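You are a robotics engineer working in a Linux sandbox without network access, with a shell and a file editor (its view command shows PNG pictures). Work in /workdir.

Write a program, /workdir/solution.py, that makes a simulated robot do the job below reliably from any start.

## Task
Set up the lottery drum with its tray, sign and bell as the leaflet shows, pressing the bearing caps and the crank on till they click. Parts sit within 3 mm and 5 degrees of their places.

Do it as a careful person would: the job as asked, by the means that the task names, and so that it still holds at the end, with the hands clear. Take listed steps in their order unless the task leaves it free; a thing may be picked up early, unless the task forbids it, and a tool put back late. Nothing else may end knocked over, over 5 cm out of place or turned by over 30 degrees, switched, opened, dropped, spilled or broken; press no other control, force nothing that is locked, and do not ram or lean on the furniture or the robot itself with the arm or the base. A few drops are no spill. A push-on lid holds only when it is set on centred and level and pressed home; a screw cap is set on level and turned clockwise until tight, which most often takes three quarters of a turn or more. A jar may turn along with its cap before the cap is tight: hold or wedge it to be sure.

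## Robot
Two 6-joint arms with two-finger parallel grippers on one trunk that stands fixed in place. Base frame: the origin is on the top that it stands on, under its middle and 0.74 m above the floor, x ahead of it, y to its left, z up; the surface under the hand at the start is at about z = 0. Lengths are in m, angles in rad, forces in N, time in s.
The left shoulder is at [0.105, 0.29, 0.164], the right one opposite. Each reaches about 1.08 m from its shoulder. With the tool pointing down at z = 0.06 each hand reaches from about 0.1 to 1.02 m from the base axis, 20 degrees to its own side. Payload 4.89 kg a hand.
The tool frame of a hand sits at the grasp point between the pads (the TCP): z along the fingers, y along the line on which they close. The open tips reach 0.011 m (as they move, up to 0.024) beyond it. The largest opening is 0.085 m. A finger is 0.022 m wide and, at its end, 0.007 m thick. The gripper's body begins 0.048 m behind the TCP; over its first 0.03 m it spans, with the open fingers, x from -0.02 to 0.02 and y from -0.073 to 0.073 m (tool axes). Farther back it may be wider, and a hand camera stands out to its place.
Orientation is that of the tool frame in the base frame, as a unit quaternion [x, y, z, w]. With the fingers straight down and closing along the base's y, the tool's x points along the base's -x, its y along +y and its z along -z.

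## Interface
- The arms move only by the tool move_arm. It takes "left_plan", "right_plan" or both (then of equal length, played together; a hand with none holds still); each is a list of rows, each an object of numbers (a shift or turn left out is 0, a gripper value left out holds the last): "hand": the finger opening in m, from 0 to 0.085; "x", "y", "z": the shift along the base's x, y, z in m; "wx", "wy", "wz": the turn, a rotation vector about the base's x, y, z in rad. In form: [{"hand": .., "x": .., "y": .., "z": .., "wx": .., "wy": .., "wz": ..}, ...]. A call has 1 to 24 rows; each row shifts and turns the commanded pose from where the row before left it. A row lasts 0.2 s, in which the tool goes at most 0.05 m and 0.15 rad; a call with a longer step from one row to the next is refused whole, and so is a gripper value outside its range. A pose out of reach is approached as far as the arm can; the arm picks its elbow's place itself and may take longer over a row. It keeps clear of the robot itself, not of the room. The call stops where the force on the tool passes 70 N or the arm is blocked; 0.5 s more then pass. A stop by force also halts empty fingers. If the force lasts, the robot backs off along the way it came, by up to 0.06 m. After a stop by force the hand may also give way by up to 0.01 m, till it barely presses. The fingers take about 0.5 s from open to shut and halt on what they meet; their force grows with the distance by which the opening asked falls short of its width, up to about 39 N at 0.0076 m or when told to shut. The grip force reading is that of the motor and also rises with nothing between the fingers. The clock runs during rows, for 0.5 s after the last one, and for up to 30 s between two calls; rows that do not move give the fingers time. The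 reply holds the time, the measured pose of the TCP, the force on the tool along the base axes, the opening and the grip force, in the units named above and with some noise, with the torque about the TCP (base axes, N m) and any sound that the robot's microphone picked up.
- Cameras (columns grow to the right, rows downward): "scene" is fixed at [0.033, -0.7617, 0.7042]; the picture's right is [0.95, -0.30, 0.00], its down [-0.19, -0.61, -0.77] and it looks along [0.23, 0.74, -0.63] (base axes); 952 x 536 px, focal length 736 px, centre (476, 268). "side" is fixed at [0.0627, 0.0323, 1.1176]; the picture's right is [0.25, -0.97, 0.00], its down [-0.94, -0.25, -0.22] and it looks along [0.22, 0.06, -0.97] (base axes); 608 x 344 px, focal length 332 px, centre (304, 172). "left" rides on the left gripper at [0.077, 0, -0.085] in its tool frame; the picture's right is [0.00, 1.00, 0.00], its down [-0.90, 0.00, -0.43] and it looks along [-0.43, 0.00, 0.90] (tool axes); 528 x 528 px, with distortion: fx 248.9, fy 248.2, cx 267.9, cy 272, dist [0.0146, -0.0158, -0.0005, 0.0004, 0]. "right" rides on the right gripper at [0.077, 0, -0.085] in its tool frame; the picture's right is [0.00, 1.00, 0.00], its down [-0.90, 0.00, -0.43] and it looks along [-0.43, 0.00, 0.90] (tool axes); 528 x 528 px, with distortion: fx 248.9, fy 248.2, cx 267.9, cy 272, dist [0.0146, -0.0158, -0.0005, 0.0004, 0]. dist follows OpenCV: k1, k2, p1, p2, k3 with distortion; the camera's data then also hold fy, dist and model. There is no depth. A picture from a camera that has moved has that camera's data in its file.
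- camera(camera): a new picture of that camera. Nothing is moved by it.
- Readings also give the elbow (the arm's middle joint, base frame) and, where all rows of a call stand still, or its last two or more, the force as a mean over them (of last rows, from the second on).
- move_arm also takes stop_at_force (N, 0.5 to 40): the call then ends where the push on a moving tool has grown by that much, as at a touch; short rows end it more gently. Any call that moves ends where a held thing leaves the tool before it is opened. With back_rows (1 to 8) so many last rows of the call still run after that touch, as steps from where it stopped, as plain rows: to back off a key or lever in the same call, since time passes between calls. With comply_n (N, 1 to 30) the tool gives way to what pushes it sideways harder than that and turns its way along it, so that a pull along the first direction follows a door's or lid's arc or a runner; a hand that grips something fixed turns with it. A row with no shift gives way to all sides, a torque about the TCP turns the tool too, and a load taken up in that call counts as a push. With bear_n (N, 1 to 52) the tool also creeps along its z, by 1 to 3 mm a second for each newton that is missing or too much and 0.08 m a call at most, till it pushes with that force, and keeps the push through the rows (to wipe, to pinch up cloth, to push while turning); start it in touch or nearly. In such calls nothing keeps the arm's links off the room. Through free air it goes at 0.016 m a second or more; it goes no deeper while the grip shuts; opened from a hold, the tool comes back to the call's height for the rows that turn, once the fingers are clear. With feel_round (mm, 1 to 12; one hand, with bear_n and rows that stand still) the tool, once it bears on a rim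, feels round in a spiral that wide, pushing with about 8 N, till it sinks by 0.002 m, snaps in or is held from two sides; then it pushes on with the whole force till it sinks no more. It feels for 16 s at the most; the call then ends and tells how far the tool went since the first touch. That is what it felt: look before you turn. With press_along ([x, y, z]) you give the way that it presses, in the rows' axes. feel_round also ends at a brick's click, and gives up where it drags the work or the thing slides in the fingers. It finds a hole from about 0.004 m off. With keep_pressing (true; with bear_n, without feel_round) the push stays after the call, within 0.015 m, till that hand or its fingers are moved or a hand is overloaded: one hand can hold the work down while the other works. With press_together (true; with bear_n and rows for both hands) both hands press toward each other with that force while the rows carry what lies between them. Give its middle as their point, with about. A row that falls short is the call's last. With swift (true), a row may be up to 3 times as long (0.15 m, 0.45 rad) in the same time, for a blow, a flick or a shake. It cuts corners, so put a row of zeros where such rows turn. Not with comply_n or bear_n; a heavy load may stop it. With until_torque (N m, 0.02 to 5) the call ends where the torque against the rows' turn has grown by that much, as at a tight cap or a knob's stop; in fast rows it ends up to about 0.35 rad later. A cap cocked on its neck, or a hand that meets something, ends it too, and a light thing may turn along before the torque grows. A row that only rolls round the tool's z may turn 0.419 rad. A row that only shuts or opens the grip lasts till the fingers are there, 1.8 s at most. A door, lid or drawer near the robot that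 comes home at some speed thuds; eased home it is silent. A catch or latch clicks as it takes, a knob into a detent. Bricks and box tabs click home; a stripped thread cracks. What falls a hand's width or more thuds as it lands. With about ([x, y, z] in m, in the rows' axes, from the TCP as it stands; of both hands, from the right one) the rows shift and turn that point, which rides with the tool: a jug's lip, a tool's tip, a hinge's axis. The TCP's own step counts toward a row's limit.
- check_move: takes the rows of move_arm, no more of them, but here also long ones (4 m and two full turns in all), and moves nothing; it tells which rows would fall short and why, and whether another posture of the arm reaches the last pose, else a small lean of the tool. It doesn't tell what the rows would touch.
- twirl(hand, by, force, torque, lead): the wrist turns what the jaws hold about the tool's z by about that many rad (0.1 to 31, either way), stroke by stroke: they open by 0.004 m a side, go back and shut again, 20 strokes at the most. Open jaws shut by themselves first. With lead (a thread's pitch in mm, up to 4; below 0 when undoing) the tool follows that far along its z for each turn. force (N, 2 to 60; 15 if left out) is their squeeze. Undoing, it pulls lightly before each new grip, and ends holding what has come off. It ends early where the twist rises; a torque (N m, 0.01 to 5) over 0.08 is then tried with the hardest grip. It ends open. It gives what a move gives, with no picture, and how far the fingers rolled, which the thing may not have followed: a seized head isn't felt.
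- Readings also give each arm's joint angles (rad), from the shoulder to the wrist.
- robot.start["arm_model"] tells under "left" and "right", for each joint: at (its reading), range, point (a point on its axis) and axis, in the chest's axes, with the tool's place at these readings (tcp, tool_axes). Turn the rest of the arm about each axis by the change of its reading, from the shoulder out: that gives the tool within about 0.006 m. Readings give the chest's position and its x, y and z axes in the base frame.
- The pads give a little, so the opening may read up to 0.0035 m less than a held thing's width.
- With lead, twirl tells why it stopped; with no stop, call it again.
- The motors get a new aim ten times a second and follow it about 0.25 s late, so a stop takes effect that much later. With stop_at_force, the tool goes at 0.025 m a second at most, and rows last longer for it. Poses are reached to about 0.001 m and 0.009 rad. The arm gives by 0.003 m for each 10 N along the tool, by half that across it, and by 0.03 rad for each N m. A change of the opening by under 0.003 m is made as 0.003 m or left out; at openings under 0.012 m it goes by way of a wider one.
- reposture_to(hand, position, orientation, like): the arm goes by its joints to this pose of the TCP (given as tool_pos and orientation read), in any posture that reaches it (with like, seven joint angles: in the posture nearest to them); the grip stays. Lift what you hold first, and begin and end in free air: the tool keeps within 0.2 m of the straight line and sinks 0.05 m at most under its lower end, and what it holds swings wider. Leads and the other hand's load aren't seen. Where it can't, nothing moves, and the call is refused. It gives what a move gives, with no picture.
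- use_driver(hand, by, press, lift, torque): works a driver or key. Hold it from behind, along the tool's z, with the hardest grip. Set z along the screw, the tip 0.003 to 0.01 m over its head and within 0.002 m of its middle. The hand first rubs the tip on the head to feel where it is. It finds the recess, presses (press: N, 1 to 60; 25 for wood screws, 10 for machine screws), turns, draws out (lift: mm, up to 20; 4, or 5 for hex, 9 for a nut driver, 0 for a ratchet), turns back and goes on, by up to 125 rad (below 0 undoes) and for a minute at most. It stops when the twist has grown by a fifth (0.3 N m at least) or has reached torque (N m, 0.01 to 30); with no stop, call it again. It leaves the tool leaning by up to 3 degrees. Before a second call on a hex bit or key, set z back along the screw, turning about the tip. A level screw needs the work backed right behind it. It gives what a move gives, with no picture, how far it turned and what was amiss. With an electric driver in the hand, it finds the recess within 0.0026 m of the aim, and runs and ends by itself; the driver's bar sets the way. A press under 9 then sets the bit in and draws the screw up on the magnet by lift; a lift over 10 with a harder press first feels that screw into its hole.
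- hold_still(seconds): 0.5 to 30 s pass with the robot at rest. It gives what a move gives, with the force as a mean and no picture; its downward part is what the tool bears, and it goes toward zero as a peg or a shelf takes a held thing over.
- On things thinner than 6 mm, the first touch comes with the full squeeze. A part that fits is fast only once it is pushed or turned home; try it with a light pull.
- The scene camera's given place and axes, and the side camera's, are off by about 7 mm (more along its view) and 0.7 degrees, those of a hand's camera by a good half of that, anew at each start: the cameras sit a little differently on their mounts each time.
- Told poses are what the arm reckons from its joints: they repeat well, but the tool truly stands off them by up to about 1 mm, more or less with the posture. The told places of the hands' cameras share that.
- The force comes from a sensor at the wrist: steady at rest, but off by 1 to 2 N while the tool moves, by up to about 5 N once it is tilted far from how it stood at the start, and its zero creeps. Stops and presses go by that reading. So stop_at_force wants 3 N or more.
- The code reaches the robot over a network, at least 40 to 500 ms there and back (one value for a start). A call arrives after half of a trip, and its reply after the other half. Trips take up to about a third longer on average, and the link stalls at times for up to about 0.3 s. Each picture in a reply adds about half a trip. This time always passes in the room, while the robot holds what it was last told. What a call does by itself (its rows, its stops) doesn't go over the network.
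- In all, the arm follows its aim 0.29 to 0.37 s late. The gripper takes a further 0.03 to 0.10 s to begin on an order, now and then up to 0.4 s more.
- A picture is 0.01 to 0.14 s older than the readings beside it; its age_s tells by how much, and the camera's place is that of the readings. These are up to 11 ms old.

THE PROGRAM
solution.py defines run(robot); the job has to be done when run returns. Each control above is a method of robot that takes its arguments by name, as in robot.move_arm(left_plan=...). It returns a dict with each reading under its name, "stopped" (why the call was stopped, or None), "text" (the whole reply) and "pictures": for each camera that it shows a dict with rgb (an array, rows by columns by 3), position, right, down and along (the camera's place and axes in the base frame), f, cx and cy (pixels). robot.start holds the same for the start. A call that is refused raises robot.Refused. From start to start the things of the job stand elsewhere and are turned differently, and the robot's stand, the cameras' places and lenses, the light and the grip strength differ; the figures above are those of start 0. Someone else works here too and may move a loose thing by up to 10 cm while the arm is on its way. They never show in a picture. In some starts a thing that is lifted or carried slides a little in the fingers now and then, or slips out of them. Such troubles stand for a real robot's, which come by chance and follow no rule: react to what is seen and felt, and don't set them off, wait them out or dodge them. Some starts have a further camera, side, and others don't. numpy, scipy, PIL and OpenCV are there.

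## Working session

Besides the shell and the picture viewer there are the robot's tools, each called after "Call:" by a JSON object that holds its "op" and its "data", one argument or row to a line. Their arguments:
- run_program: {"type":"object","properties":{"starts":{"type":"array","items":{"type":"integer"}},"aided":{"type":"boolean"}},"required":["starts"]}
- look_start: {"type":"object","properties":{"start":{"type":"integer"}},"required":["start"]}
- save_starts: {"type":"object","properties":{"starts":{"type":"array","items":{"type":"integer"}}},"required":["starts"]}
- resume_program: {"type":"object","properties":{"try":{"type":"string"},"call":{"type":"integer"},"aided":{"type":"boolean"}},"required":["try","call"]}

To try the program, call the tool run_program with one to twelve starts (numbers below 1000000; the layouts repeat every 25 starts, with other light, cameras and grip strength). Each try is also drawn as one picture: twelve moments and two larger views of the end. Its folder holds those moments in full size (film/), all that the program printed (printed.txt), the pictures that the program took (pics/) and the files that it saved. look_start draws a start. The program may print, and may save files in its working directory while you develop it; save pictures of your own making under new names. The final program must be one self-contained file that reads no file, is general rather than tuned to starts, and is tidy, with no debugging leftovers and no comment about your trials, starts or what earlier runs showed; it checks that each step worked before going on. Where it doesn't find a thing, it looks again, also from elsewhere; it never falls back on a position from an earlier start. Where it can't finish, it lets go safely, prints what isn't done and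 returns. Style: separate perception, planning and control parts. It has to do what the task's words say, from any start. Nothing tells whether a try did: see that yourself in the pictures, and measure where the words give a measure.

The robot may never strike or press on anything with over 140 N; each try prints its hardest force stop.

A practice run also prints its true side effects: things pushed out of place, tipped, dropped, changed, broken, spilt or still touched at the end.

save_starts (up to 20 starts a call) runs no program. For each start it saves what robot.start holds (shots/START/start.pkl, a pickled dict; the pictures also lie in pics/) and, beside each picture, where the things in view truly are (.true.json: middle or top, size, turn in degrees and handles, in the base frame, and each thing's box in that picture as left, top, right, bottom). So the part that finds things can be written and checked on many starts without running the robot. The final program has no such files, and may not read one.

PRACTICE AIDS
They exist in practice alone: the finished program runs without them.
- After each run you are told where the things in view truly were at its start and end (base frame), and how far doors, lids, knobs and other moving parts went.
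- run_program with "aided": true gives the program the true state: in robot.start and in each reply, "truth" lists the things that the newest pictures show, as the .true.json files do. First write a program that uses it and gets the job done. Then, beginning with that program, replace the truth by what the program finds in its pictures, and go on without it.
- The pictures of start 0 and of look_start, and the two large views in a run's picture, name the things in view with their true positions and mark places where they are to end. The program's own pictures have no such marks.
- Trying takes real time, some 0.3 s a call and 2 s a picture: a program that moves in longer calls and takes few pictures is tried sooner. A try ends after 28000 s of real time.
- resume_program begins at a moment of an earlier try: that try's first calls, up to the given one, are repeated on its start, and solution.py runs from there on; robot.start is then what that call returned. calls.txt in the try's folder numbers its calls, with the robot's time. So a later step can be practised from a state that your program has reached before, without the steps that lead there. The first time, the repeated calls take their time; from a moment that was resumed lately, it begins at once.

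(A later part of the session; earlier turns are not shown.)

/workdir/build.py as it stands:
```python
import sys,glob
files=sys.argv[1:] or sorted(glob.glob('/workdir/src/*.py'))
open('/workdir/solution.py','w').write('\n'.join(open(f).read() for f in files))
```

Call:
{"op": "run_program", "data": {
  "starts": [9,3,6,21],
  "aided": true
}}

```text
start 9: the program ran to its end; ended at 70 s after 37 calls; force stops 2, the hardest at 180 N; side effects: none; picture: runs/029_start9/film.png
truly, at the start (base frame, m): lottery drum base middle [0.203, -0.063, 0.016], turned 73.0 degrees; drum post middle [0.471, 0.065, 0.074], turned -13.0 degrees; drum post middle [0.459, 0.012, 0.074], turned -13.0 degrees; lottery drum middle [0.391, -0.348, 0.069], turned 56.0 degrees; ball tray middle [0.304, 0.354, 0.01], turned 175.0 degrees; hand bell middle [0.155, -0.349, 0.048], turned -175.0 degrees; prize sign middle [0.483, 0.119, 0.06], turned -13.0 degrees; bearing cap middle [0.274, 0.124, 0.011], turned 138.0 degrees; bearing cap middle [0.245, 0.254, 0.011], turned -97.0 degrees; drum crank middle [0.212, -0.274, 0.011], turned -172.0 degrees; lottery drum leaflet middle [0.619, -0.105, 0.133], turned -96.0 degrees; post rack middle [0.471, 0.065, 0.012], turned -103.0 degrees; stand shelf middle [0.364, -0.613, 0.021], turned -96.0 degrees
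truly, at the end (base frame, m): lottery drum base middle [0.203, -0.063, 0.016], turned 73.0 degrees; drum post middle [0.471, 0.065, 0.074], turned -13.0 degrees; drum post middle [0.459, 0.012, 0.074], turned -13.0 degrees; lottery drum middle [0.391, -0.348, 0.069], turned 56.0 degrees; ball tray middle [0.304, 0.354, 0.01], turned 175.0 degrees; hand bell middle [0.157, -0.35, 0.048], turned -176.0 degrees; prize sign middle [0.483, 0.119, 0.06], turned -13.0 degrees; bearing cap middle [0.274, 0.124, 0.011], turned 138.0 degrees; bearing cap middle [0.245, 0.254, 0.011], turned -97.0 degrees; drum crank middle [0.212, -0.274, 0.011], turned -172.0 degrees
lift -0.5 side 1.0 r 0.119 off 0.415 ahead 0.048 aside 0.109 [ 0.002 -0.001  0.     0.001] None
lift 0.1 side 1.0 r 0.119 off 0.388 ahead 0.045 aside 0.111 [ 0.002 -0.002  0.001  0.002] None
lift 0.55 side 1.0 r 0.120 off 0.594 ahead 0.067 aside 0.099 [0. 0. 0. 0.] stopped in row 23 (right hand): the force on the tool passed its limit at 174 N (the readings are from after the stop); the commanded pose is now the measured one

start 3: the program ran to its end; ended at 106 s after 53 calls; force stops 0; side effects: none; picture: runs/029_start3/film.png
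truly, at the start (base frame, m): lottery drum base middle [0.241, -0.046, 0.016], turned 176.0 degrees; drum post middle [0.262, 0.197, 0.074], turned 24.0 degrees; drum post middle [0.285, 0.147, 0.074], turned 24.0 degrees; lottery drum middle [0.36, -0.255, 0.069], turned 96.0 degrees; ball tray middle [0.233, 0.409, 0.01], turned 75.0 degrees; hand bell middle [0.192, -0.357, 0.048], turned 100.0 degrees; prize sign middle [0.24, 0.248, 0.06], turned 24.0 degrees; bearing cap middle [0.139, 0.244, 0.011], turned 124.0 degrees; bearing cap middle [0.099, 0.135, 0.011], turned 29.0 degrees; drum crank middle [0.191, -0.238, 0.011], turned -178.0 degrees; lottery drum leaflet middle [0.563, 0.047, 0.133], turned -83.0 degrees; post rack middle [0.262, 0.197, 0.012], turned -66.0 degrees
truly, at the end (base frame, m): lottery drum base middle [0.241, -0.046, 0.016], turned 176.0 degrees; drum post middle [0.262, 0.197, 0.074], turned 24.0 degrees; drum post middle [0.285, 0.147, 0.074], turned 24.0 degrees; lottery drum middle [0.36, -0.255, 0.069], turned 96.0 degrees; ball tray middle [0.233, 0.409, 0.01], turned 75.0 degrees; hand bell middle [0.193, -0.358, 0.048], turned 100.0 degrees; prize sign middle [0.24, 0.248, 0.06], turned 24.0 degrees; bearing cap middle [0.139, 0.244, 0.011], turned 124.0 degrees; bearing cap middle [0.099, 0.135, 0.011], turned 29.0 degrees; drum crank middle [0.191, -0.238, 0.011], turned -178.0 degrees
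lift -0.5 side 1.0 r 0.146 off 0.387 ahead 0.055 aside 0.135 [ 0.002 -0.002  0.001  0.002] None
lift 0.1 side 1.0 r 0.147 off 0.386 ahead 0.055 aside 0.136 [ 0.    -0.001  0.     0.001] None
lift 0.55 side 1.0 r 0.147 off 0.352 ahead 0.051 aside 0.138 [ 0.    -0.001  0.     0.001] None

start 6: the program ran to its end; ended at 92 s after 60 calls; force stops 2, the hardest at 168 N; side effects: none; picture: runs/029_start6/film.png
truly, at the start (base frame, m): lottery drum base middle [0.252, -0.02, 0.016], turned -168.0 degrees; drum post middle [0.422, 0.237, 0.074], turned 0.0 degrees; drum post middle [0.423, 0.182, 0.074], turned 0.0 degrees; lottery drum middle [0.43, -0.29, 0.069], turned 69.0 degrees; ball tray middle [0.239, 0.207, 0.01], turned -46.0 degrees; hand bell middle [0.215, -0.327, 0.048], turned -111.0 degrees; prize sign middle [0.422, 0.292, 0.06], turned 0.0 degrees; bearing cap middle [0.554, 0.305, 0.011], turned 91.0 degrees; bearing cap middle [0.327, 0.205, 0.011], turned -97.0 degrees; drum crank middle [0.219, -0.233, 0.011], turned -158.0 degrees; lottery drum leaflet middle [0.595, 0.001, 0.133], turned -91.0 degrees; post rack middle [0.422, 0.237, 0.012], turned -90.0 degrees
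truly, at the end (base frame, m): lottery drum base middle [0.252, -0.02, 0.016], turned -168.0 degrees; drum post middle [0.422, 0.237, 0.074], turned 0.0 degrees; drum post middle [0.423, 0.182, 0.074], turned 0.0 degrees; lottery drum middle [0.43, -0.29, 0.069], turned 69.0 degrees; ball tray middle [0.239, 0.207, 0.01], turned -46.0 degrees; hand bell middle [0.215, -0.327, 0.048], turned -111.0 degrees; prize sign middle [0.422, 0.292, 0.06], turned 0.0 degrees; bearing cap middle [0.554, 0.305, 0.011], turned 91.0 degrees; bearing cap middle [0.327, 0.205, 0.011], turned -97.0 degrees; drum crank middle [0.219, -0.233, 0.011], turned -158.0 degrees
lift -0.5 side 1.0 r 0.181 off 0.212 ahead 0.038 aside 0.177 [ 0.001 -0.001  0.001  0.002] None
lift 0.1 side 1.0 r 0.181 off 0.213 ahead 0.038 aside 0.177 [ 0.001 -0.001  0.     0.001] None
lift 0.55 side 1.0 r 0.181 off 0.579 ahead 0.099 aside 0.151 [0. 0. 0. 0.] stopped in row 23 (right hand): the arm was blocked (hand on something outside); the commanded pose is now the measured one

start 21: the program ran to its end; ended at 60 s after 40 calls; force stops 3, the hardest at 75 N; side effects: none; picture: runs/029_start21/film.png
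truly, at the start (base frame, m): lottery drum base middle [0.217, -0.074, 0.016], turned -22.0 degrees; drum post middle [0.362, 0.161, 0.074], turned -11.0 degrees; drum post middle [0.352, 0.107, 0.074], turned -11.0 degrees; lottery drum middle [0.284, -0.336, 0.069], turned 83.0 degrees; ball tray middle [0.212, 0.275, 0.01], turned -81.0 degrees; hand bell middle [0.014, -0.308, 0.048], turned 51.0 degrees; prize sign middle [0.372, 0.215, 0.06], turned -11.0 degrees; bearing cap middle [-0.043, 0.089, 0.011], turned 32.0 degrees; bearing cap middle [0.27, 0.178, 0.011], turned 89.0 degrees; drum crank middle [0.146, -0.293, 0.011], turned -165.0 degrees; post rack middle [0.362, 0.161, 0.012], turned -101.0 degrees; lottery drum leaflet middle [0.51, -0.109, 0.133], turned -95.0 degrees; stand shelf middle [0.263, -0.622, 0.021], turned -96.0 degrees; stand shelf middle [0.178, -0.613, 0.021], turned -96.0 degrees; shelf rest middle [0.178, -0.613, 0.007], turned -96.0 degrees
truly, at the end (base frame, m): lottery drum base middle [0.217, -0.074, 0.016], turned -22.0 degrees; drum post middle [0.362, 0.161, 0.074], turned -11.0 degrees; drum post middle [0.352, 0.107, 0.074], turned -11.0 degrees; lottery drum middle [0.284, -0.336, 0.069], turned 83.0 degrees; ball tray middle [0.212, 0.275, 0.01], turned -81.0 degrees; hand bell middle [0.013, -0.308, 0.048], turned 52.0 degrees; prize sign middle [0.372, 0.215, 0.06], turned -11.0 degrees; bearing cap middle [-0.043, 0.089, 0.011], turned 32.0 degrees; bearing cap middle [0.27, 0.178, 0.011], turned 89.0 degrees; drum crank middle [0.146, -0.293, 0.011], turned -165.0 degrees
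lift -0.5 side -1.0 r 0.121 off 0.346 ahead -0.041 aside 0.114 [-0.001  0.     0.     0.001] None
lift 0.1 side -1.0 r 0.121 off 0.384 ahead -0.045 aside 0.112 [-0.002  0.     0.     0.001] None
lift 0.55 side -1.0 r 0.121 off 0.767 ahead -0.084 aside 0.087 [0. 0. 0. 0.] stopped in row 10 (right hand): the force on the tool passed its limit at 74 N (the readings are from after the stop); the commanded pose is now the measured one
```

```bash
cd /workdir && python build.py src/*.py exp/trace.py
```

```text
(no output)
```

Call:
{"op": "run_program", "data": {
  "starts": [13,14,15,17],
  "aided": true
}}

```text
start 13: the program ran to its end; ended at 1010 s after 564 calls; force stops 0; side effects: none; picture: runs/030_start13/film.png
truly, at the start (base frame, m): lottery drum base middle [0.342, 0.016, 0.016], turned -70.0 degrees; drum post middle [0.279, 0.31, 0.074], turned 40.0 degrees; drum post middle [0.315, 0.268, 0.074], turned 40.0 degrees; lottery drum middle [0.451, -0.202, 0.069], turned 90.0 degrees; ball tray middle [0.094, 0.078, 0.01], turned 21.0 degrees; hand bell middle [0.161, -0.168, 0.048], turned -72.0 degrees; prize sign middle [0.244, 0.352, 0.06], turned 40.0 degrees; bearing cap middle [0.253, 0.173, 0.011], turned 81.0 degrees; bearing cap middle [0.112, 0.15, 0.011], turned 82.0 degrees; drum crank middle [0.282, -0.185, 0.011], turned -165.0 degrees; stand shelf middle [0.534, -0.472, 0.021], turned -76.0 degrees; post rack middle [0.279, 0.31, 0.012], turned -50.0 degrees; stand shelf middle [0.452, -0.492, 0.021], turned -76.0 degrees; shelf rest middle [0.452, -0.492, 0.007], turned -76.0 degrees
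truly, at the end (base frame, m): lottery drum base middle [0.342, 0.016, 0.016], turned -70.0 degrees; drum post middle [0.388, -0.009, 0.072], turned 20.0 degrees; drum post middle [0.361, 0.065, 0.072], turned 20.0 degrees; lottery drum middle [0.377, 0.02, 0.117], turned 53.0 degrees; ball tray middle [0.273, -0.009, 0.027], turned -69.0 degrees; hand bell middle [0.248, 0.072, 0.07], turned -45.0 degrees; prize sign middle [0.349, 0.113, 0.058], turned 110.0 degrees; bearing cap middle [0.388, -0.009, 0.139], turned 20.0 degrees; bearing cap middle [0.361, 0.065, 0.139], turned -160.0 degrees; drum crank middle [0.401, -0.047, 0.094], turned -163.0 degrees
108 230s tray: the tray is not where it was.
564 1010s The lottery drum is set up.
564 1010s END 564 calls 1010s cpu 107 pics 98

start 14: the program ran to its end; ended at 1868 s after 1086 calls; force stops 0; side effects: none; picture: runs/030_start14/film.png
truly, at the start (base frame, m): lottery drum base middle [0.294, -0.062, 0.016], turned 75.0 degrees; drum post middle [0.416, 0.229, 0.074], turned -6.0 degrees; drum post middle [0.41, 0.174, 0.074], turned -6.0 degrees; lottery drum middle [0.314, -0.285, 0.069], turned 86.0 degrees; ball tray middle [0.071, 0.2, 0.01], turned -144.0 degrees; hand bell middle [0.303, -0.403, 0.048], turned 20.0 degrees; prize sign middle [0.421, 0.284, 0.06], turned -6.0 degrees; bearing cap middle [0.252, 0.208, 0.011], turned -114.0 degrees; bearing cap middle [0.11, 0.063, 0.011], turned 38.0 degrees; drum crank middle [0.094, -0.15, 0.011], turned -180.0 degrees; lottery drum leaflet middle [0.546, -0.134, 0.133], turned -93.0 degrees; post rack middle [0.416, 0.229, 0.012], turned -96.0 degrees; stand shelf middle [0.3, -0.586, 0.021], turned -95.0 degrees
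truly, at the end (base frame, m): lottery drum base middle [0.294, -0.062, 0.016], turned 75.0 degrees; drum post middle [0.271, -0.015, 0.072], turned -15.0 degrees; drum post middle [0.25, -0.09, 0.072], turned -15.0 degrees; lottery drum middle [0.263, -0.044, 0.117], turned 166.0 degrees; ball tray middle [0.366, -0.082, 0.027], turned 75.0 degrees; hand bell middle [0.336, -0.161, 0.07], turned 58.0 degrees; prize sign middle [0.232, -0.136, 0.058], turned 75.0 degrees; bearing cap middle [0.271, -0.015, 0.139], turned 165.0 degrees; bearing cap middle [0.25, -0.09, 0.139], turned 164.0 degrees; drum crank middle [0.282, 0.024, 0.094], turned -23.0 degrees
279 479s tray: it did not go into its seat.
283 492s tray: the hand lost its hold.
284 493s The tray slipped out of the right hand.
315 556s tray: the cap 2 had been moved.
691 1215s cap 2: it did not go into its seat.
1086 1868s The lottery drum is set up.
1086 1868s END 1086 calls 1868s cpu 194 pics 140

start 15: the program ran to its end; ended at 1226 s after 648 calls; force stops 0; side effects: none; picture: runs/030_start15/film.png
truly, at the start (base frame, m): lottery drum base middle [0.305, 0.108, 0.016], turned -159.0 degrees; drum post middle [0.24, 0.342, 0.074], turned -2.0 degrees; drum post middle [0.237, 0.287, 0.074], turned -2.0 degrees; lottery drum middle [0.398, -0.178, 0.069], turned 93.0 degrees; ball tray middle [0.118, -0.01, 0.01], turned 9.0 degrees; hand bell middle [0.24, -0.267, 0.048], turned 140.0 degrees; prize sign middle [0.242, 0.397, 0.06], turned -2.0 degrees; bearing cap middle [0.013, 0.286, 0.011], turned 127.0 degrees; bearing cap middle [0.064, 0.073, 0.011], turned -80.0 degrees; drum crank middle [0.154, -0.128, 0.011], turned -140.0 degrees; lottery drum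 leaflet middle [0.558, 0.123, 0.133], turned -80.0 degrees; post rack middle [0.24, 0.342, 0.012], turned -92.0 degrees
truly, at the end (base frame, m): lottery drum base middle [0.305, 0.108, 0.016], turned -159.0 degrees; drum post middle [0.281, 0.061, 0.072], turned -69.0 degrees; drum post middle [0.354, 0.09, 0.072], turned -69.0 degrees; lottery drum middle [0.309, 0.072, 0.117], turned -68.0 degrees; ball tray middle [0.279, 0.177, 0.027], turned 21.0 degrees; hand bell middle [0.359, 0.201, 0.07], turned 91.0 degrees; prize sign middle [0.401, 0.102, 0.058], turned 21.0 degrees; bearing cap middle [0.354, 0.09, 0.139], turned 111.0 degrees; bearing cap middle [0.281, 0.061, 0.139], turned 111.0 degrees; drum crank middle [0.243, 0.046, 0.094], turned -68.0 degrees
225 458s cap 1: the left hand was stopped on its way down.
231 465s cap 1: the left hand was stopped on its way down.
648 1226s The lottery drum is set up.
648 1226s END 648 calls 1226s cpu 123 pics 99

start 17: the program ran to its end; ended at 1218 s after 681 calls; force stops 0; side effects: none; picture: runs/030_start17/film.png
truly, at the start (base frame, m): lottery drum base middle [0.32, -0.027, 0.016], turned -112.0 degrees; drum post middle [0.358, 0.254, 0.074], turned 1.0 degrees; drum post middle [0.359, 0.199, 0.074], turned 1.0 degrees; lottery drum middle [0.443, -0.286, 0.069], turned 93.0 degrees; ball tray middle [0.26, 0.185, 0.01], turned 83.0 degrees; hand bell middle [0.11, -0.236, 0.048], turned 151.0 degrees; prize sign middle [0.357, 0.309, 0.06], turned 1.0 degrees; bearing cap middle [0.233, 0.351, 0.011], turned 138.0 degrees; bearing cap middle [0.167, 0.222, 0.011], turned -147.0 degrees; drum crank middle [0.257, -0.285, 0.011], turned 156.0 degrees; lottery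 drum leaflet middle [0.632, -0.064, 0.133], turned -86.0 degrees; post rack middle [0.358, 0.254, 0.012], turned -89.0 degrees; stand shelf middle [0.468, -0.55, 0.021], turned -85.0 degrees
truly, at the end (base frame, m): lottery drum base middle [0.32, -0.027, 0.016], turned -112.0 degrees; drum post middle [0.338, -0.076, 0.072], turned -22.0 degrees; drum post middle [0.367, -0.004, 0.072], turned -22.0 degrees; lottery drum middle [0.349, -0.05, 0.117], turned 146.0 degrees; ball tray middle [0.252, 0.0, 0.027], turned 68.0 degrees; hand bell middle [0.289, 0.076, 0.07], turned -172.0 degrees; prize sign middle [0.39, 0.039, 0.058], turned -112.0 degrees; bearing cap middle [0.367, -0.004, 0.139], turned 158.0 degrees; bearing cap middle [0.338, -0.076, 0.139], turned 158.0 degrees; drum crank middle [0.322, -0.116, 0.094], turned -19.0 degrees
134 265s tray: the hand lost its hold.
135 266s The tray slipped out of the right hand.
681 1218s The lottery drum is set up.
681 1218s END 681 calls 1218s cpu 123 pics 97
```

```bash
cd /workdir && ls && wc -l src/*.py && ls runs | tail -30
```

```text
build.py
exp
pics
runs
shots
solution.py
solution_v1.py
src
src_bak1
src_bak10
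src_bak11
src_bak2
src_bak3
src_bak4
src_bak5
src_bak6
src_bak7
src_bak8
src_bak9
start0
tmp
   229 src/a_geometry.py
   174 src/b_parts.py
   107 src/c_robot.py
   641 src/d_perception.py
   516 src/e_planning.py
   310 src/f_control.py
   272 src/g_lookout.py
   254 src/h_fitter.py
   201 src/i_job.py
  2704 total
024_start154
024_start155
024_start156
024_start157
024_start158
024_start159
024_start160
024_start161
025_start12
025_start13
025_start14
025_start15
025_start16
025_start17
025_start18
025_start19
025_start20
025_start21
025_start22
025_start23
027_start21
028_start21
029_start21
029_start3
029_start6
029_start9
030_start13
030_start14
030_start15
030_start17
```

```bash
cd /workdir && cat src/e_planning.py
```

```text
# =============================================================================
# Planning
# =============================================================================

FAR = 0.04            # clearances are not measured beyond this
TRAVEL_MARGIN = 0.02  # kept on the way from one place to another
WORK_MARGIN = 1.2 * MM
ARM_PADDING = 0.008
SHOULDER_ROOM = 0.082
TABLE_MIDDLE = 0.36 * X
JOINT_LEVERS = np.array([0.6, 0.6, 0.45, 0.3, 0.3, 0.1])


class Space:
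    """What one arm has to stay clear of: table, walls, things, itself and, if its joints are given, the other arm."""

    def __init__(self, hand, walls=(), bodies=(), other_joints=None, other_opening=WIDEST, other_load=None,
                 pans=(-np.pi, np.pi), shunned=(), mishaps=()):
        self.hand, self.pans, self.shunned, self.mishaps = hand, pans, shunned, mishaps
        self.planes = np.array([(0, 0, 1, 0)] + list(walls), float)
        tools, balls = forward(OTHER[hand], np.zeros(6) if other_joints is None else other_joints)
        counted = LINK_OF_BALL <= (1 if other_joints is None else len(LINKS))
        self.other_balls, self.other_radii = balls[0, counted], (BALL_RADII + BALL_MARGINS)[counted]
        bodies = list(bodies)
        if other_joints is not None:
            bodies.append((gripper(other_opening), tools[0]))
        if other_load is not None:
            bodies.append((other_load[0], tools[0] @ other_load[1]))
        self.bodies = [(shape, inverse(pose)) for shape, pose in bodies]

    def clearance(self, joints, opening, load=None, table=True):
        """The least room around arm, gripper and load, for each row of joint angles."""
        joints = np.atleast_2d(joints)
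        tools, balls = forward(self.hand, joints)
        probes = gripper(opening).probes
        if load is not None:
            probes = np.vstack([probes, place(load[1], load[0].probes)])
        points = np.einsum("nij,mj->nmi", tools[:, :3, :3], probes) + tools[:, None, :3, 3]
        middle = probes.mean(axis=0)
        middles, spread = tools[:, :3, :3] @ middle + tools[:, :3, 3], np.linalg.norm(probes - middle, axis=1).max()
        moving = np.flatnonzero(LINK_OF_BALL >= 3)[2:]
        links, radii = balls[:, moving], BALL_RADII[moving] + ARM_PADDING
        wide = radii + np.clip(BALL_MARGINS[moving] - ARM_PADDING / 2, 0, 0.02)

        room = np.where((joints[:, 0] > self.pans[0]) & (joints[:, 0] < self.pans[1]), FAR, -FAR)
        for posture in self.shunned:
            room[np.abs(joints - posture) @ JOINT_LEVERS < 0.05] = -FAR
        for plane in self.planes[0 if table else 1:]:
            room = np.min([room, (points @ plane[:3] + plane[3]).min(axis=1),
                           (links @ plane[:3] + plane[3] - radii).min(axis=1)], axis=0)
        for shape, into in self.bodies:
            rows = np.flatnonzero(shape.within(place(into, middles), spread + FAR))
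            local = place(into, points[rows])
            near = shape.within(local, FAR)
            np.minimum.at(room, rows[near.nonzero()[0]], shape.distance(local[near]))
            local = place(into, links)
            near = shape.within(local, wide.max() + FAR)
            np.minimum.at(room, near.nonzero()[0], shape.distance(local[near]) - wide[near.nonzero()[1]])

        own = np.isin(LINK_OF_BALL, (0, 1, 2, 3, 5))
        others = np.broadcast_to(self.other_balls, (len(tools),) + self.other_balls.shape)
        centres = np.concatenate([others, balls[:, own]], axis=1)
        sizes = np.r_[self.other_radii, (BALL_RADII + BALL_MARGINS)[own]]
        rows, picks = np.nonzero(np.linalg.norm(centres - middles[:, None], axis=2) < sizes + spread + FAR)
        np.minimum.at(room, rows,
                      np.linalg.norm(points[rows] - centres[rows, picks, None], axis=2).min(axis=1) - sizes[picks])
        apart = np.linalg.norm(links[:, :, None] - self.other_balls, axis=3) - radii[:, None] - self.other_radii
        wrist, trunk = LINK_OF_BALL >= 6, LINK_OF_BALL <= 3
        folded = (np.linalg.norm(balls[:, wrist, None] - balls[:, None, trunk], axis=3)
                  - BALL_RADII[wrist, None] - BALL_RADII[trunk])
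        return np.min([room, apart.min(axis=(1, 2)), folded.min(axis=(1, 2))], axis=0)

    def room_along(self, poses, opening, load=None):
        """The least clearance over some poses of the tool; negative where one is out of reach."""
        path = reach_all(self.hand, poses)
        return -1.0 if path is None else self.clearance(path, opening, load).min()


def free_pans(hand, pan, bodies):
    """How far an arm can pan each way from an angle before its low shoulder comes too near one of some things."""
    pans = pan + np.arange(-150, 151) * 0.02
    shoulders = forward(hand, pans[:, None] * np.eye(6)[0])[1][:, LINK_OF_BALL == 2][:, -1]
    points = np.vstack([place(pose, shape.probes) for shape, pose in bodies])
    points = points[np.linalg.norm(points - shoulders.mean(axis=0), axis=1) < UPPER_ARM_SIDE + 1.2 * SHOULDER_ROOM]
    room = np.linalg.norm(shoulders[:, None] - points, axis=2).min(axis=1, initial=1.0)
    barred = pans[room < min(SHOULDER_ROOM, room[150] - 0.5 * MM)]
    return barred[barred < pan].max(initial=-np.pi), barred[barred > pan].min(initial=np.pi)


def between(start, end, step=0.01):
    """Evenly spaced poses on the straight way from one pose to another, both included."""
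    way, spin = end[:3, 3] - start[:3, 3], rotation_between(start, end)
    count = max(1, int(np.ceil(max(np.linalg.norm(way), 0.15 * np.linalg.norm(spin)) / step - 1e-6)))
    return [shift(*way * share) @ turn(spin * share, start[:3, 3]) @ start for share in np.linspace(0, 1, count + 1)]


def reach_all(hand, poses):
    """Joint angles for a run of poses, or None unless the arm can go through them without a flip."""
    path = [joints_for(hand, pose) for pose in poses]
    if any(joints is None for joints in path) or np.abs(np.diff(path, axis=0)).max(initial=0) > 1.0:
        return None


def sweep(start, end):
    return np.linspace(start, end, 2 + int(np.abs(end - start) @ JOINT_LEVERS / 0.025))


def _rise(space, joints, opening, load, lowest):
    """The free way up from a posture, if need be first back from under something: joints, heights and clearances."""
    pose, ways = forward(space.hand, joints)[0][0], []
    for back in (0, 4, 8):
        poses = [backed_off(pose, 0.01 * step) for step in range(back + 1)]
        poses += [shift(z=up) @ poses[-1] for up in np.arange(0.01, 0.46 - poses[-1][2, 3], 0.01)]
        path = [joints]
        for reached in (joints_for(space.hand, pose) for pose in poses[1:]):
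            if reached is None or np.abs(reached - path[-1]).max() > 0.5:
                break
            path.append(reached)
        room = space.clearance(path, opening, load)
        free = np.logical_and.accumulate(room >= min(room[0] - 1.5 * MM, 4 * MM))
        end = 1 + np.flatnonzero(free & (room >= min(room[free].max() - MM, TRAVEL_MARGIN)))[-1]
        ways.append((np.array(path[:end]), np.array(poses)[:end, 2, 3], room[:end]))
        if room[end - 1] >= TRAVEL_MARGIN or poses[end - 1][2, 3] >= lowest:
            break
    return max(ways, key=lambda way: way[2][-1])


def _detour(free_part, start, goal):
    """Grows a tree of free moves from each end until they meet.  Gives the corners of the way, or None."""
    random, trees = np.random.default_rng(0), ([[start]], [[goal]])
    for turn_number in range(240):
        target = start + random.uniform() * (goal - start) + random.normal(size=6) * (0.4, 0.3, 0.4, 0.4, 0.3, 0.9)
        target, ends = np.clip(target, JOINT_LOW + 0.15, JOINT_HIGH - 0.15), []
        for tree in trees[::1 if turn_number % 2 else -1]:
            branch = min(tree, key=lambda way: np.abs(way[-1] - target) @ JOINT_LEVERS)
            reached = free_part(branch[-1], target)
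            tree.append(branch + [reached])
            ends.append(reached)
            target = reached
        if np.array_equal(*ends):
            way, corners = trees[0][-1] + trees[1][-1][-2::-1], [0]
            while corners[-1] < len(way) - 1:
                corners.append(next(k for k in range(len(way) - 1, corners[-1], -1) if k == corners[-1] + 1
                                    or np.array_equal(free_part(way[corners[-1]], way[k]), way[k])))
            return [way[k] for k in corners]
    return None


def plan_route(space, start, goal, opening, load=None, lowest=0.0):
    """A free way in joint angles: up, across and down.  Gives the tool's poses and their clearances, or None."""
    if space.clearance(goal, opening, load) < -MM:
        return None
    rises = [_rise(space, joints, opening, load, lowest) for joints in (start, goal)]
    lowest = max(lowest, min(heights[0] for _, heights, _ in rises))
    for extra, search in ((0, False), (0.03, False), (0.07, False), (0.12, False), (0.2, False), (0.06, True)):
        tops = [min(np.searchsorted(heights, lowest + extra - 5 * MM), len(heights) - 1) for _, heights, _ in rises]
        up, down = (path[:top + 1] for (path, _, _), top in zip(rises, tops))
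        floor = min(lowest, *(heights[top] for (_, heights, _), top in zip(rises, tops))) - 0.025
        margin = TRAVEL_MARGIN
        if search:
            margin = min(0.6 * margin, *(room[top] - 1.5 * MM for (_, _, room), top in zip(rises, tops)))

        def free_part(a, b):
            way = sweep(a, b)
            free = (space.clearance(way, opening, load) >= margin) & (forward(space.hand, way)[0][:, 2, 3] >= floor)
            return b if free.all() else way[max(np.argmin(free) - 2, 0)]

        corners = [up[-1], down[-1]]
        if free_part(*corners) is not corners[1]:
            corners = _detour(free_part, *corners) if search else None
        if corners is not None:
            path = np.vstack([up[:-1]] + [sweep(a, b)[:-1] for a, b in zip(corners, corners[1:])] + [down[::-1]])
            return forward(space.hand, path)[0], space.clearance(path, opening, load)
    return None


@functools.lru_cache(maxsize=4)
def parks(space):
    """Free joint angles, high over the table, where an arm can wait."""
    options = np.array([(pan, lift, bend, lift + bend, np.pi / 2, 0.0)
                        for lift, bend in ((-0.25, 1.4), (0.0, 1.05), (0.0, 0.65))
                        for pan in (-0.85, -0.45, 0.0, 0.45, 0.95, 1.35)])
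    return options[space.clearance(options, WIDEST) > TRAVEL_MARGIN]


def plan_park(hand, options, work, opening, other_opening=WIDEST, load=None):
    """Of the other arm's options, the first that leaves this hand's work most room; and that room."""
    best = None, -1.0
    for option in options:
        space = Space(hand, other_joints=option, other_opening=other_opening)
        room = space.clearance(work, opening, load, table=False).min()
        if room > best[1] + 3 * MM:
            best = option, room
        if room >= FAR:
            break
    return best


def room_left(spaces, hand, work, opening):
    """How much room the other arm can leave a hand in some postures."""
    return plan_park(hand, parks(spaces[OTHER[hand]]), work, opening)[1]


def rank_poses(space, poses, costs, now, opening, load=None, margin=0.6 * TRAVEL_MARGIN):
    """The free ones of some poses of the tool, each with its cost, which counts the way there and the lack of room."""
    options = [(joints, pose, cost) for pose, cost in zip(poses, costs)
               for joints in [joints_for(space.hand, pose)] if joints is not None]
    rooms = space.clearance([option[0] for option in options], opening, load) if options else []
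    return [(cost + 0.15 * np.abs(joints - now).max() + 2 * (1 - room / FAR) + 0.3 * strain(joints), pose)
            for (joints, pose, cost), room in zip(options, rooms) if room > margin]


def looks_at(point, height, bodies, earlier=(), side=None):
    """Poses of the tool at a height whose camera takes in a point, and their costs.

    Upright ones cost least; those cost more that have something in the way, that repeat an earlier eye's direction,
    or whose eye does not lie on a given side.
    """
    poses, costs = [], []
    tilts = np.array([(0, 0, 0), (0, 20, 0), (0, -20, 0), (25, 0, 0), (-25, 0, 0), (0, 40, 0), (0, -40, 0)]) * DEG
    for bearing, tilt, aside in itertools.product(np.arange(12) * 30 * DEG, tilts, (0.0, 0.07)):
        pose = shift(*point) @ turn(bearing * Z) @ turn(tilt) @ DOWN @ shift(x=-aside)
        pose = backed_off(pose, (pose[2, 3] - height) / pose[2, 2])
        eye = place(pose, CAMERA[:3, 3])
        alike = max([unit(eye - point) @ unit(other - point) for other in earlier], default=0.0)
        askew = 0.0 if side is None else 1 - unit(eye - point) @ side
        poses.append(pose)
        costs.append(0.8 * np.linalg.norm(tilt) + 12 * max(alike - 0.86, 0) + 5 * askew)
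    sights = np.linspace(point, [place(pose, CAMERA[:3, 3]) for pose in poses], 16)[2:]
    blocked = room_among(sights.reshape(-1, 3), bodies).reshape(14, -1).min(axis=0)
    return poses, np.array(costs) + 2 * np.clip(1 - blocked / 0.015, 0, 1.5)


Grasp = namedtuple("Grasp", "tool width cost")
Carry = namedtuple("Carry", "hand grasp opening target cost")
STEEP, STEEPEST = 56 * DEG, 80 * DEG  # how far a hand may lean to fit a part, and to right one
RELEASE_GAP, STAND_OFF, LIFT = 0.011, 0.06, 0.021


def _bite(shape, tool, width):
    """The area, in square millimetres, over which each pad of a hand lies on a shape; a sliver counts for none."""
    pad = grid_of(Area(shift(z=fingertip(width) - 0.01) @ turn(90 * DEG * X), (10.5 * MM, 9.5 * MM)), MM).reshape(-1, 3)
    depths = [-shape.distance(place(tool, pad + side * (width / 2 - 2 * MM) * Y)) for side in (-1, 1)]
    return min(np.sum(depth > 0) * (depth.max() > 1.5 * MM) for depth in depths)


def grasps_of(shape, grips):
    """All the tool's poses in a part's own frame that some grips allow."""
    grasps = []
    for grip in grips:
        across = Z if abs(grip.axis[2]) < 0.5 else X
        for roll, closing in itertools.product(np.arange(24) * 15 * DEG, (grip.axis, -grip.axis)):
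            along = turn(roll * grip.axis)[:3, :3] @ across
            for rank, depth in enumerate(grip.depths):
                origin = np.array(grip.point) * MM + (depth * MM - fingertip(grip.width * MM)) * along
                tool = frame(np.c_[np.cross(closing, along), closing, along], origin)
                bite = _bite(shape, tool, grip.width * MM)
                if bite > 15:
                    cost = grip.cost + 0.25 * min(rank, 2) + 1.5 * max(1 - bite / 60, 0)
                    grasps.append(Grasp(tool, grip.width * MM, cost))
    return grasps


def backed_off(tool, distance):
    return tool @ shift(z=-distance)


def strain(joints):
    """A cost that grows as joints come near their limits."""
    spare = np.minimum(joints - JOINT_LOW, JOINT_HIGH - joints)
    return np.maximum(1 - spare / 0.25, 0).sum()


def grasp_room(space, shape, pose, grasp, opening, taking=False):
    """The clearance of a hand that takes a part from a pose, or that lowers it there and lets go."""
    tool, lifted = pose @ grasp.tool, shift(z=LIFT) @ pose @ grasp.tool
    if shape.distance(place(grasp.tool, gripper(opening).probes)).min() < 2.5 * MM:
        return -1.0
    room = space.room_along([backed_off(tool, back) for back in (0, 0.02, 0.04, STAND_OFF)], opening)
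    if room < WORK_MARGIN:
        return room
    above = space.room_along([shift(z=up) @ tool for up in (0, 0.015, 0.04, 0.07, 0.1)], grasp.width)
    if taking and above < WORK_MARGIN:
        way = [backed_off(lifted, back) for back in (0, 0.02, 0.05, 0.08)]
        above = space.room_along(way + [shift(z=0.05) @ way[-1]], grasp.width, (shape, inverse(grasp.tool)))
    return min(room, above)


def work_of(hand, *tools):
    """The joint angles at, behind and over some poses of the tool, which the other arm has to leave free."""
    steps = ((0, 0), (0, 0.06), (STAND_OFF, 0), (STAND_OFF, 0.08), (0, 0.13), (0, 0.2))
    poses = [shift(z=up) @ backed_off(tool, back) for tool in tools for back, up in steps]
    return np.array([joints for joints in (joints_for(hand, pose) for pose in poses) if joints is not None])


def release_opening(grasp):
    return min(grasp.width + RELEASE_GAP, WIDEST)


def _effort(space, tool, steepest):
    """What it costs a hand to work at a pose; more where that has gone wrong before, infinite where it cannot."""
    joints = joints_for(space.hand, tool) if slant(tool) < steepest else None
    if joints is None:
        return np.inf
    gaps = [gap(tool, other) for other in space.mishaps]
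    repeats = sum(0.2 + 0.3 * (angle < 20 * DEG) for distance, angle in gaps if distance < 0.025)
    return slant(tool) + max(slant(tool) - STEEP, 0) + 0.3 * strain(joints) + repeats


def _swing(shape, pose, grasp):
    """A cost for how hard a part's weight, which goes with its size, tries to turn it between the pads."""
    lever = np.cross(shape.centroid - grasp.tool[:3, 3], pose[2, :3]) @ grasp.tool[:3, 1]
    return (np.prod(shape.high - shape.low) * lever / 5.5e-5) ** 2


def anyhow(hand, target, tool):
    """No condition on the hand and pose with which a part comes to a target."""
    return True


def plan_carry(spaces, shape, grasps, pose, targets, leads_on=anyhow, steepest=STEEP):
    """The best hand, grasp and target for taking a part from its pose to one of the targets, or None."""
    options = []
    for grasp, hand in itertools.product(grasps, spaces):
        pick = pose @ grasp.tool
        aside = abs(pick[1, 3] - ARM_FOOT[1] * MIRROR[hand][1])
        cost = grasp.cost + _effort(spaces[hand], pick, steepest) + 0.6 * aside
        for target in targets if np.isfinite(cost) else []:
            total = cost + _effort(spaces[hand], target @ grasp.tool, steepest)
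            if np.isfinite(total):
                total += 0.05 * gap(pose, target)[1] + max(_swing(shape, pose, grasp), _swing(shape, target, grasp))
                options += [Carry(hand, grasp, min(grasp.width + spare, WIDEST), target, total + extra)
                            for spare, extra in ((0.02, 0), (RELEASE_GAP, 0.3))]
    known, best = {}, None

    def room_at(where, option, opening):
        key = (option.hand, id(where), id(option.grasp), opening)
        if key not in known:
            known[key] = grasp_room(spaces[option.hand], shape, where, option.grasp, opening, where is pose)
        return known[key]

    for option in sorted(options, key=lambda option: option.cost):
        if best is not None and option.cost > best.cost - 0.15:
            break
        hand, tools = option.hand, (pose @ option.grasp.tool, option.target @ option.grasp.tool)
        room = room_at(pose, option, option.opening)
        if room > WORK_MARGIN:
            room = min(room, room_at(option.target, option, release_opening(option.grasp)))
        cost = option.cost + 1.2 * max(1 - room / (6 * MM), 0)
        if room > WORK_MARGIN and (best is None or cost < best.cost):
            room = min(room_left(spaces, hand, work_of(hand, tool), option.opening) for tool in tools)
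            cost += 1.0 - room / FAR
            if room > 5 * MM and (best is None or cost < best.cost) and leads_on(hand, option.target, tools[1]):
                best = option._replace(cost=cost)
    return best


def plan_put(space, load, targets, leads_on=anyhow):
    """The best of some targets for a part that is already in the hand, or None."""
    grasp, options = load.grasp._replace(tool=inverse(load.pose)), []
    for target in targets:
        cost = _effort(space, target @ grasp.tool, STEEPEST)
        room = grasp_room(space, load.shape, target, grasp, release_opening(grasp)) if np.isfinite(cost) else -1.0
        if room > -MM:
            options.append((cost + 1.2 * max(1 - room / (6 * MM), 0) + 0.3 * gap(target, load.target)[1], target))
    return next((target for _, target in sorted(options, key=first)
                 if leads_on(space.hand, target, target @ grasp.tool)), None)


def free_stops(kind, points, bodies):
    """For each of the few roomiest of some points on the table: the poses in which a part can be set down there."""
    room = room_among(points + 0.01 * Z, bodies)
    worth = np.minimum(room, 0.11) - 0.15 * np.linalg.norm(points - TABLE_MIDDLE, axis=1)
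    worth[room < kind.shape.radius + 0.02] = -np.inf
    for _ in range(4):
        if np.isfinite(worth.max()):
            spot = points[worth.argmax()]
            worth[np.linalg.norm(points - spot, axis=1) < 0.12] = -np.inf
            yield [shift(*spot) @ rest for rest in headings(kind.rests, [SAME], 45 * DEG)]


def usable(spaces, shape, grasps, poses, leads_on=anyhow, steepest=STEEP):
    """Those of some grasps with which a hand can hold a part at one of some poses."""
    return [grasp for grasp in grasps if any(
        grasp_room(space, shape, pose, grasp, release_opening(grasp), True) > WORK_MARGIN
        and leads_on(hand, pose, pose @ grasp.tool)
        for pose in poses if slant(pose @ grasp.tool) < steepest for hand, space in spaces.items())]


def plan_relay(spaces, kind, fitting, pose, targets, stops, leads_on):
    """A carry to one of some groups of stops, or None.

    From there the part can be taken on to a target with one of the fitting grasps, or else be righted.
    """
    def uprightness(stop):
        return round(max(stop[2, :3] @ target[2, :3] for target in targets), 1)

    def carry_to(groups, grasps, goals, *terms):
        known = {}

        def goes_on(hand, stop, tool):
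            if id(stop) not in known and len(known) < 40:
                known[id(stop)] = plan_carry(spaces, kind.shape, grasps, stop, goals, *terms)
            return known.get(id(stop)) is not None

        return next(filter(None, (plan_carry(spaces, kind.shape, taking, pose, group, goes_on, STEEPEST)
                                  for group in groups)), None)

    every = grasps_of(kind.shape, [*kind.grips, *kind.spares])
    taking = usable(spaces, kind.shape, every, [pose], anyhow, STEEPEST)
    stops = [list(group) for here in stops
             for _, group in itertools.groupby(sorted(here, key=uprightness), uprightness)]
    stops.sort(key=lambda group: -uprightness(group[0]))
    if not taking or not stops:
        return None
    return (carry_to(stops, fitting, targets, leads_on)
            or carry_to([group for group in stops if uprightness(group[0]) < 0.9],
                        usable(spaces, kind.shape, every, stops[0], anyhow, STEEPEST), stops[0], anyhow, STEEPEST))


Drag = namedtuple("Drag", "hand tool way")


def _ways_out(points, bodies):
    """The best few level ways along which a part, given by points on it, can slide into the open; with their costs."""
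    least, ways = min(room_among(points, bodies).min(), 0) - 2 * MM, []
    for direction in [turn(angle * Z)[:3, 0] for angle in np.arange(24) * 15 * DEG]:
        options = []
        for way in np.arange(0.01, 0.24, 0.01)[:, None] * direction:
            rooms = [np.minimum(room_among(points + way + up * Z, bodies), 0.04 + up / 2) for up in (0, 0.04, 0.1)]
            if rooms[0].min() < least:
                break
            far = np.linalg.norm(points.mean(axis=0) + way - TABLE_MIDDLE)
            options.append((4 * far + 3 * np.linalg.norm(way) - 25 * (np.mean(rooms) + np.min(rooms)), way))
        ways += sorted(options[2:], key=first)[:1] + options[3:4]
    return sorted(ways, key=first)[:8]


def plan_drag(spaces, shape, pose, bodies):
    """A pose of a shut hand with its fingertips on a part, and a way along which to draw it into the open; or None."""
    ways, middle = _ways_out(place(pose, shape.probes), bodies), place(pose, shape.centroid)
    tops = shape.skin[shape.skin_normals @ pose[2, :3] > 0.7]
    tops = place(pose, tops[~shape.hides(tops + MM * pose[2, :3], pose[2, :3])])
    tops = tops[np.unique(np.round((tops - middle) / 0.018), axis=0, return_index=True)[1]]
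    tilts, touches = np.array([(0, 0, 0), (0, 25, 0), (0, -25, 0), (20, 0, 0), (-20, 0, 0), (0, 45, 0)]) * DEG, []
    for bearing, tilt, top, hand in itertools.product(np.arange(12) * 30 * DEG, tilts, tops, spaces):
        tool = turn(bearing * Z) @ turn(tilt) @ DOWN
        corners = place(tool, gripper(0).corners)
        tool = shift(*top - corners[corners[:, 2] < corners[:, 2].min() + MM].mean(axis=0)) @ tool
        touches.append((_effort(spaces[hand], tool, STEEP) + 25 * np.linalg.norm((top - middle)[:2]), hand, tool))
    best = np.inf, None
    for cost, hand, tool in sorted(touches, key=first):
        if not ways or cost + ways[0][0] > best[0] - 0.2 or np.isinf(cost):
            break
        if (spaces[hand].room_along(between(tool, shift(z=0.1) @ tool, 0.035), 0) > 2 * MM
                and shape.distance(place(inverse(pose) @ tool, gripper(0).probes)).min() > -3 * MM):
            best = min([best] + [(cost + extra, Drag(hand, tool, way)) for extra, way in ways
                                 if spaces[hand].room_along(between(tool, shift(*way) @ tool, 0.02), 0) > 2 * MM],
                       key=first)
    return best[1]


def cap_presses(seat, outward):
    """Poses of the shut hand with its fingertips on a cap, on the side away from the drum, and their costs."""
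    tip = seat @ turn(-90 * DEG * Z) @ shift(5 * MM * outward, 0, CAP.high[2] + MM)
    options = [(tip @ turn(roll * X) @ turn(2 * DEG * outward * Y) @ DOWN @ shift(z=-fingertip(0)) @ flip,
                4 * abs(roll))
               for roll in np.array([0, 10, -10, 20, -20]) * DEG for flip in (SAME, HALF_TURN)]
    return zip(*options)


BACKING_GAP = 0.012


def backings(space, base):
    """Free poses of the shut hand with the edge of its fingertips just behind the axle's short end, best first."""
    end, options = base @ shift(DRUM.low[0] - MM, AXLE_Y * MM, AXLE_Z * MM), []
    for tilt, roll, flip in itertools.product((30, 42), (0, 20, -20, 40, -40, 55, -55), (SAME, HALF_TURN)):
        pose = end @ turn(roll * DEG * X) @ turn(-tilt * DEG * Y) @ DOWN @ shift(0.0112, 0, -fingertip(0)) @ flip
        aside = shift(*-BACKING_GAP * base[:3, 0]) @ pose
        way_up = between(aside, shift(z=0.12) @ aside, 0.03)
        if space.room_along([pose], 0) > 0 and space.room_along(way_up, 0) > 6 * MM:
            options.append((_effort(space, pose, np.pi), pose))
    return [pose for _, pose in sorted(options, key=first)]


def plan_backing(space, options, base, target, tool):
    """The other hand's pose behind the axle that leaves this hand room to bring the crank and slide it on, or None."""
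    start, load = shift(*(STEPS["crank"].entry + 0.008) * base[:3, 0]) @ tool, (CRANK, inverse(tool) @ target)
    way, opening = between(start, shift(z=0.2) @ start, 0.03), KINDS["crank"].grips[0].width * MM + RELEASE_GAP
    if space.room_along(way, opening, load) < 4 * MM:
        return None
    postures = [joints_for(OTHER[space.hand], pose) for pose in options]
    best, room = plan_park(space.hand, postures, reach_all(space.hand, [tool] + way), opening, 0, load)
    return next((pose for pose, joints in zip(options, postures) if joints is best and room > TRAVEL_MARGIN), None)


Stroke = namedtuple("Stroke", "hand poses angle")
DRUM_GRIP = Grip((0, 0, 0), X, 54, (-45,), 0)


def plan_stroke(spaces, axle, angle):
    """A hand's poses for turning the mounted drum by an angle, or by as much of it as can be done; or None."""
    opening = DRUM_GRIP.width * MM + RELEASE_GAP
    uprights = [grasp.tool for grasp in grasps_of(DRUM, [DRUM_GRIP]) if slant(grasp.tool) < DEG]
    for part in (angle, angle / 2, angle / 3):
        for middle, upright, hand in itertools.product(np.array([0, 12, -12, 24, -24]) * DEG, uprights, spaces):
            poses = [axle @ turn((middle + part * share) * X) @ upright for share in np.linspace(-0.5, 0.5, 17)]
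            ends = [backed_off(poses[0], STAND_OFF), backed_off(poses[-1], STAND_OFF)]
            way = [shift(z=0.05) @ ends[0], ends[0], *poses, ends[1], shift(z=0.05) @ ends[1]]
            if (max(map(slant, poses)) < STEEP and spaces[hand].room_along(way, opening) > 4 * MM
                    and room_left(spaces, hand, reach_all(hand, way), opening) > TRAVEL_MARGIN):
                return Stroke(hand, poses, part)
    return None
```

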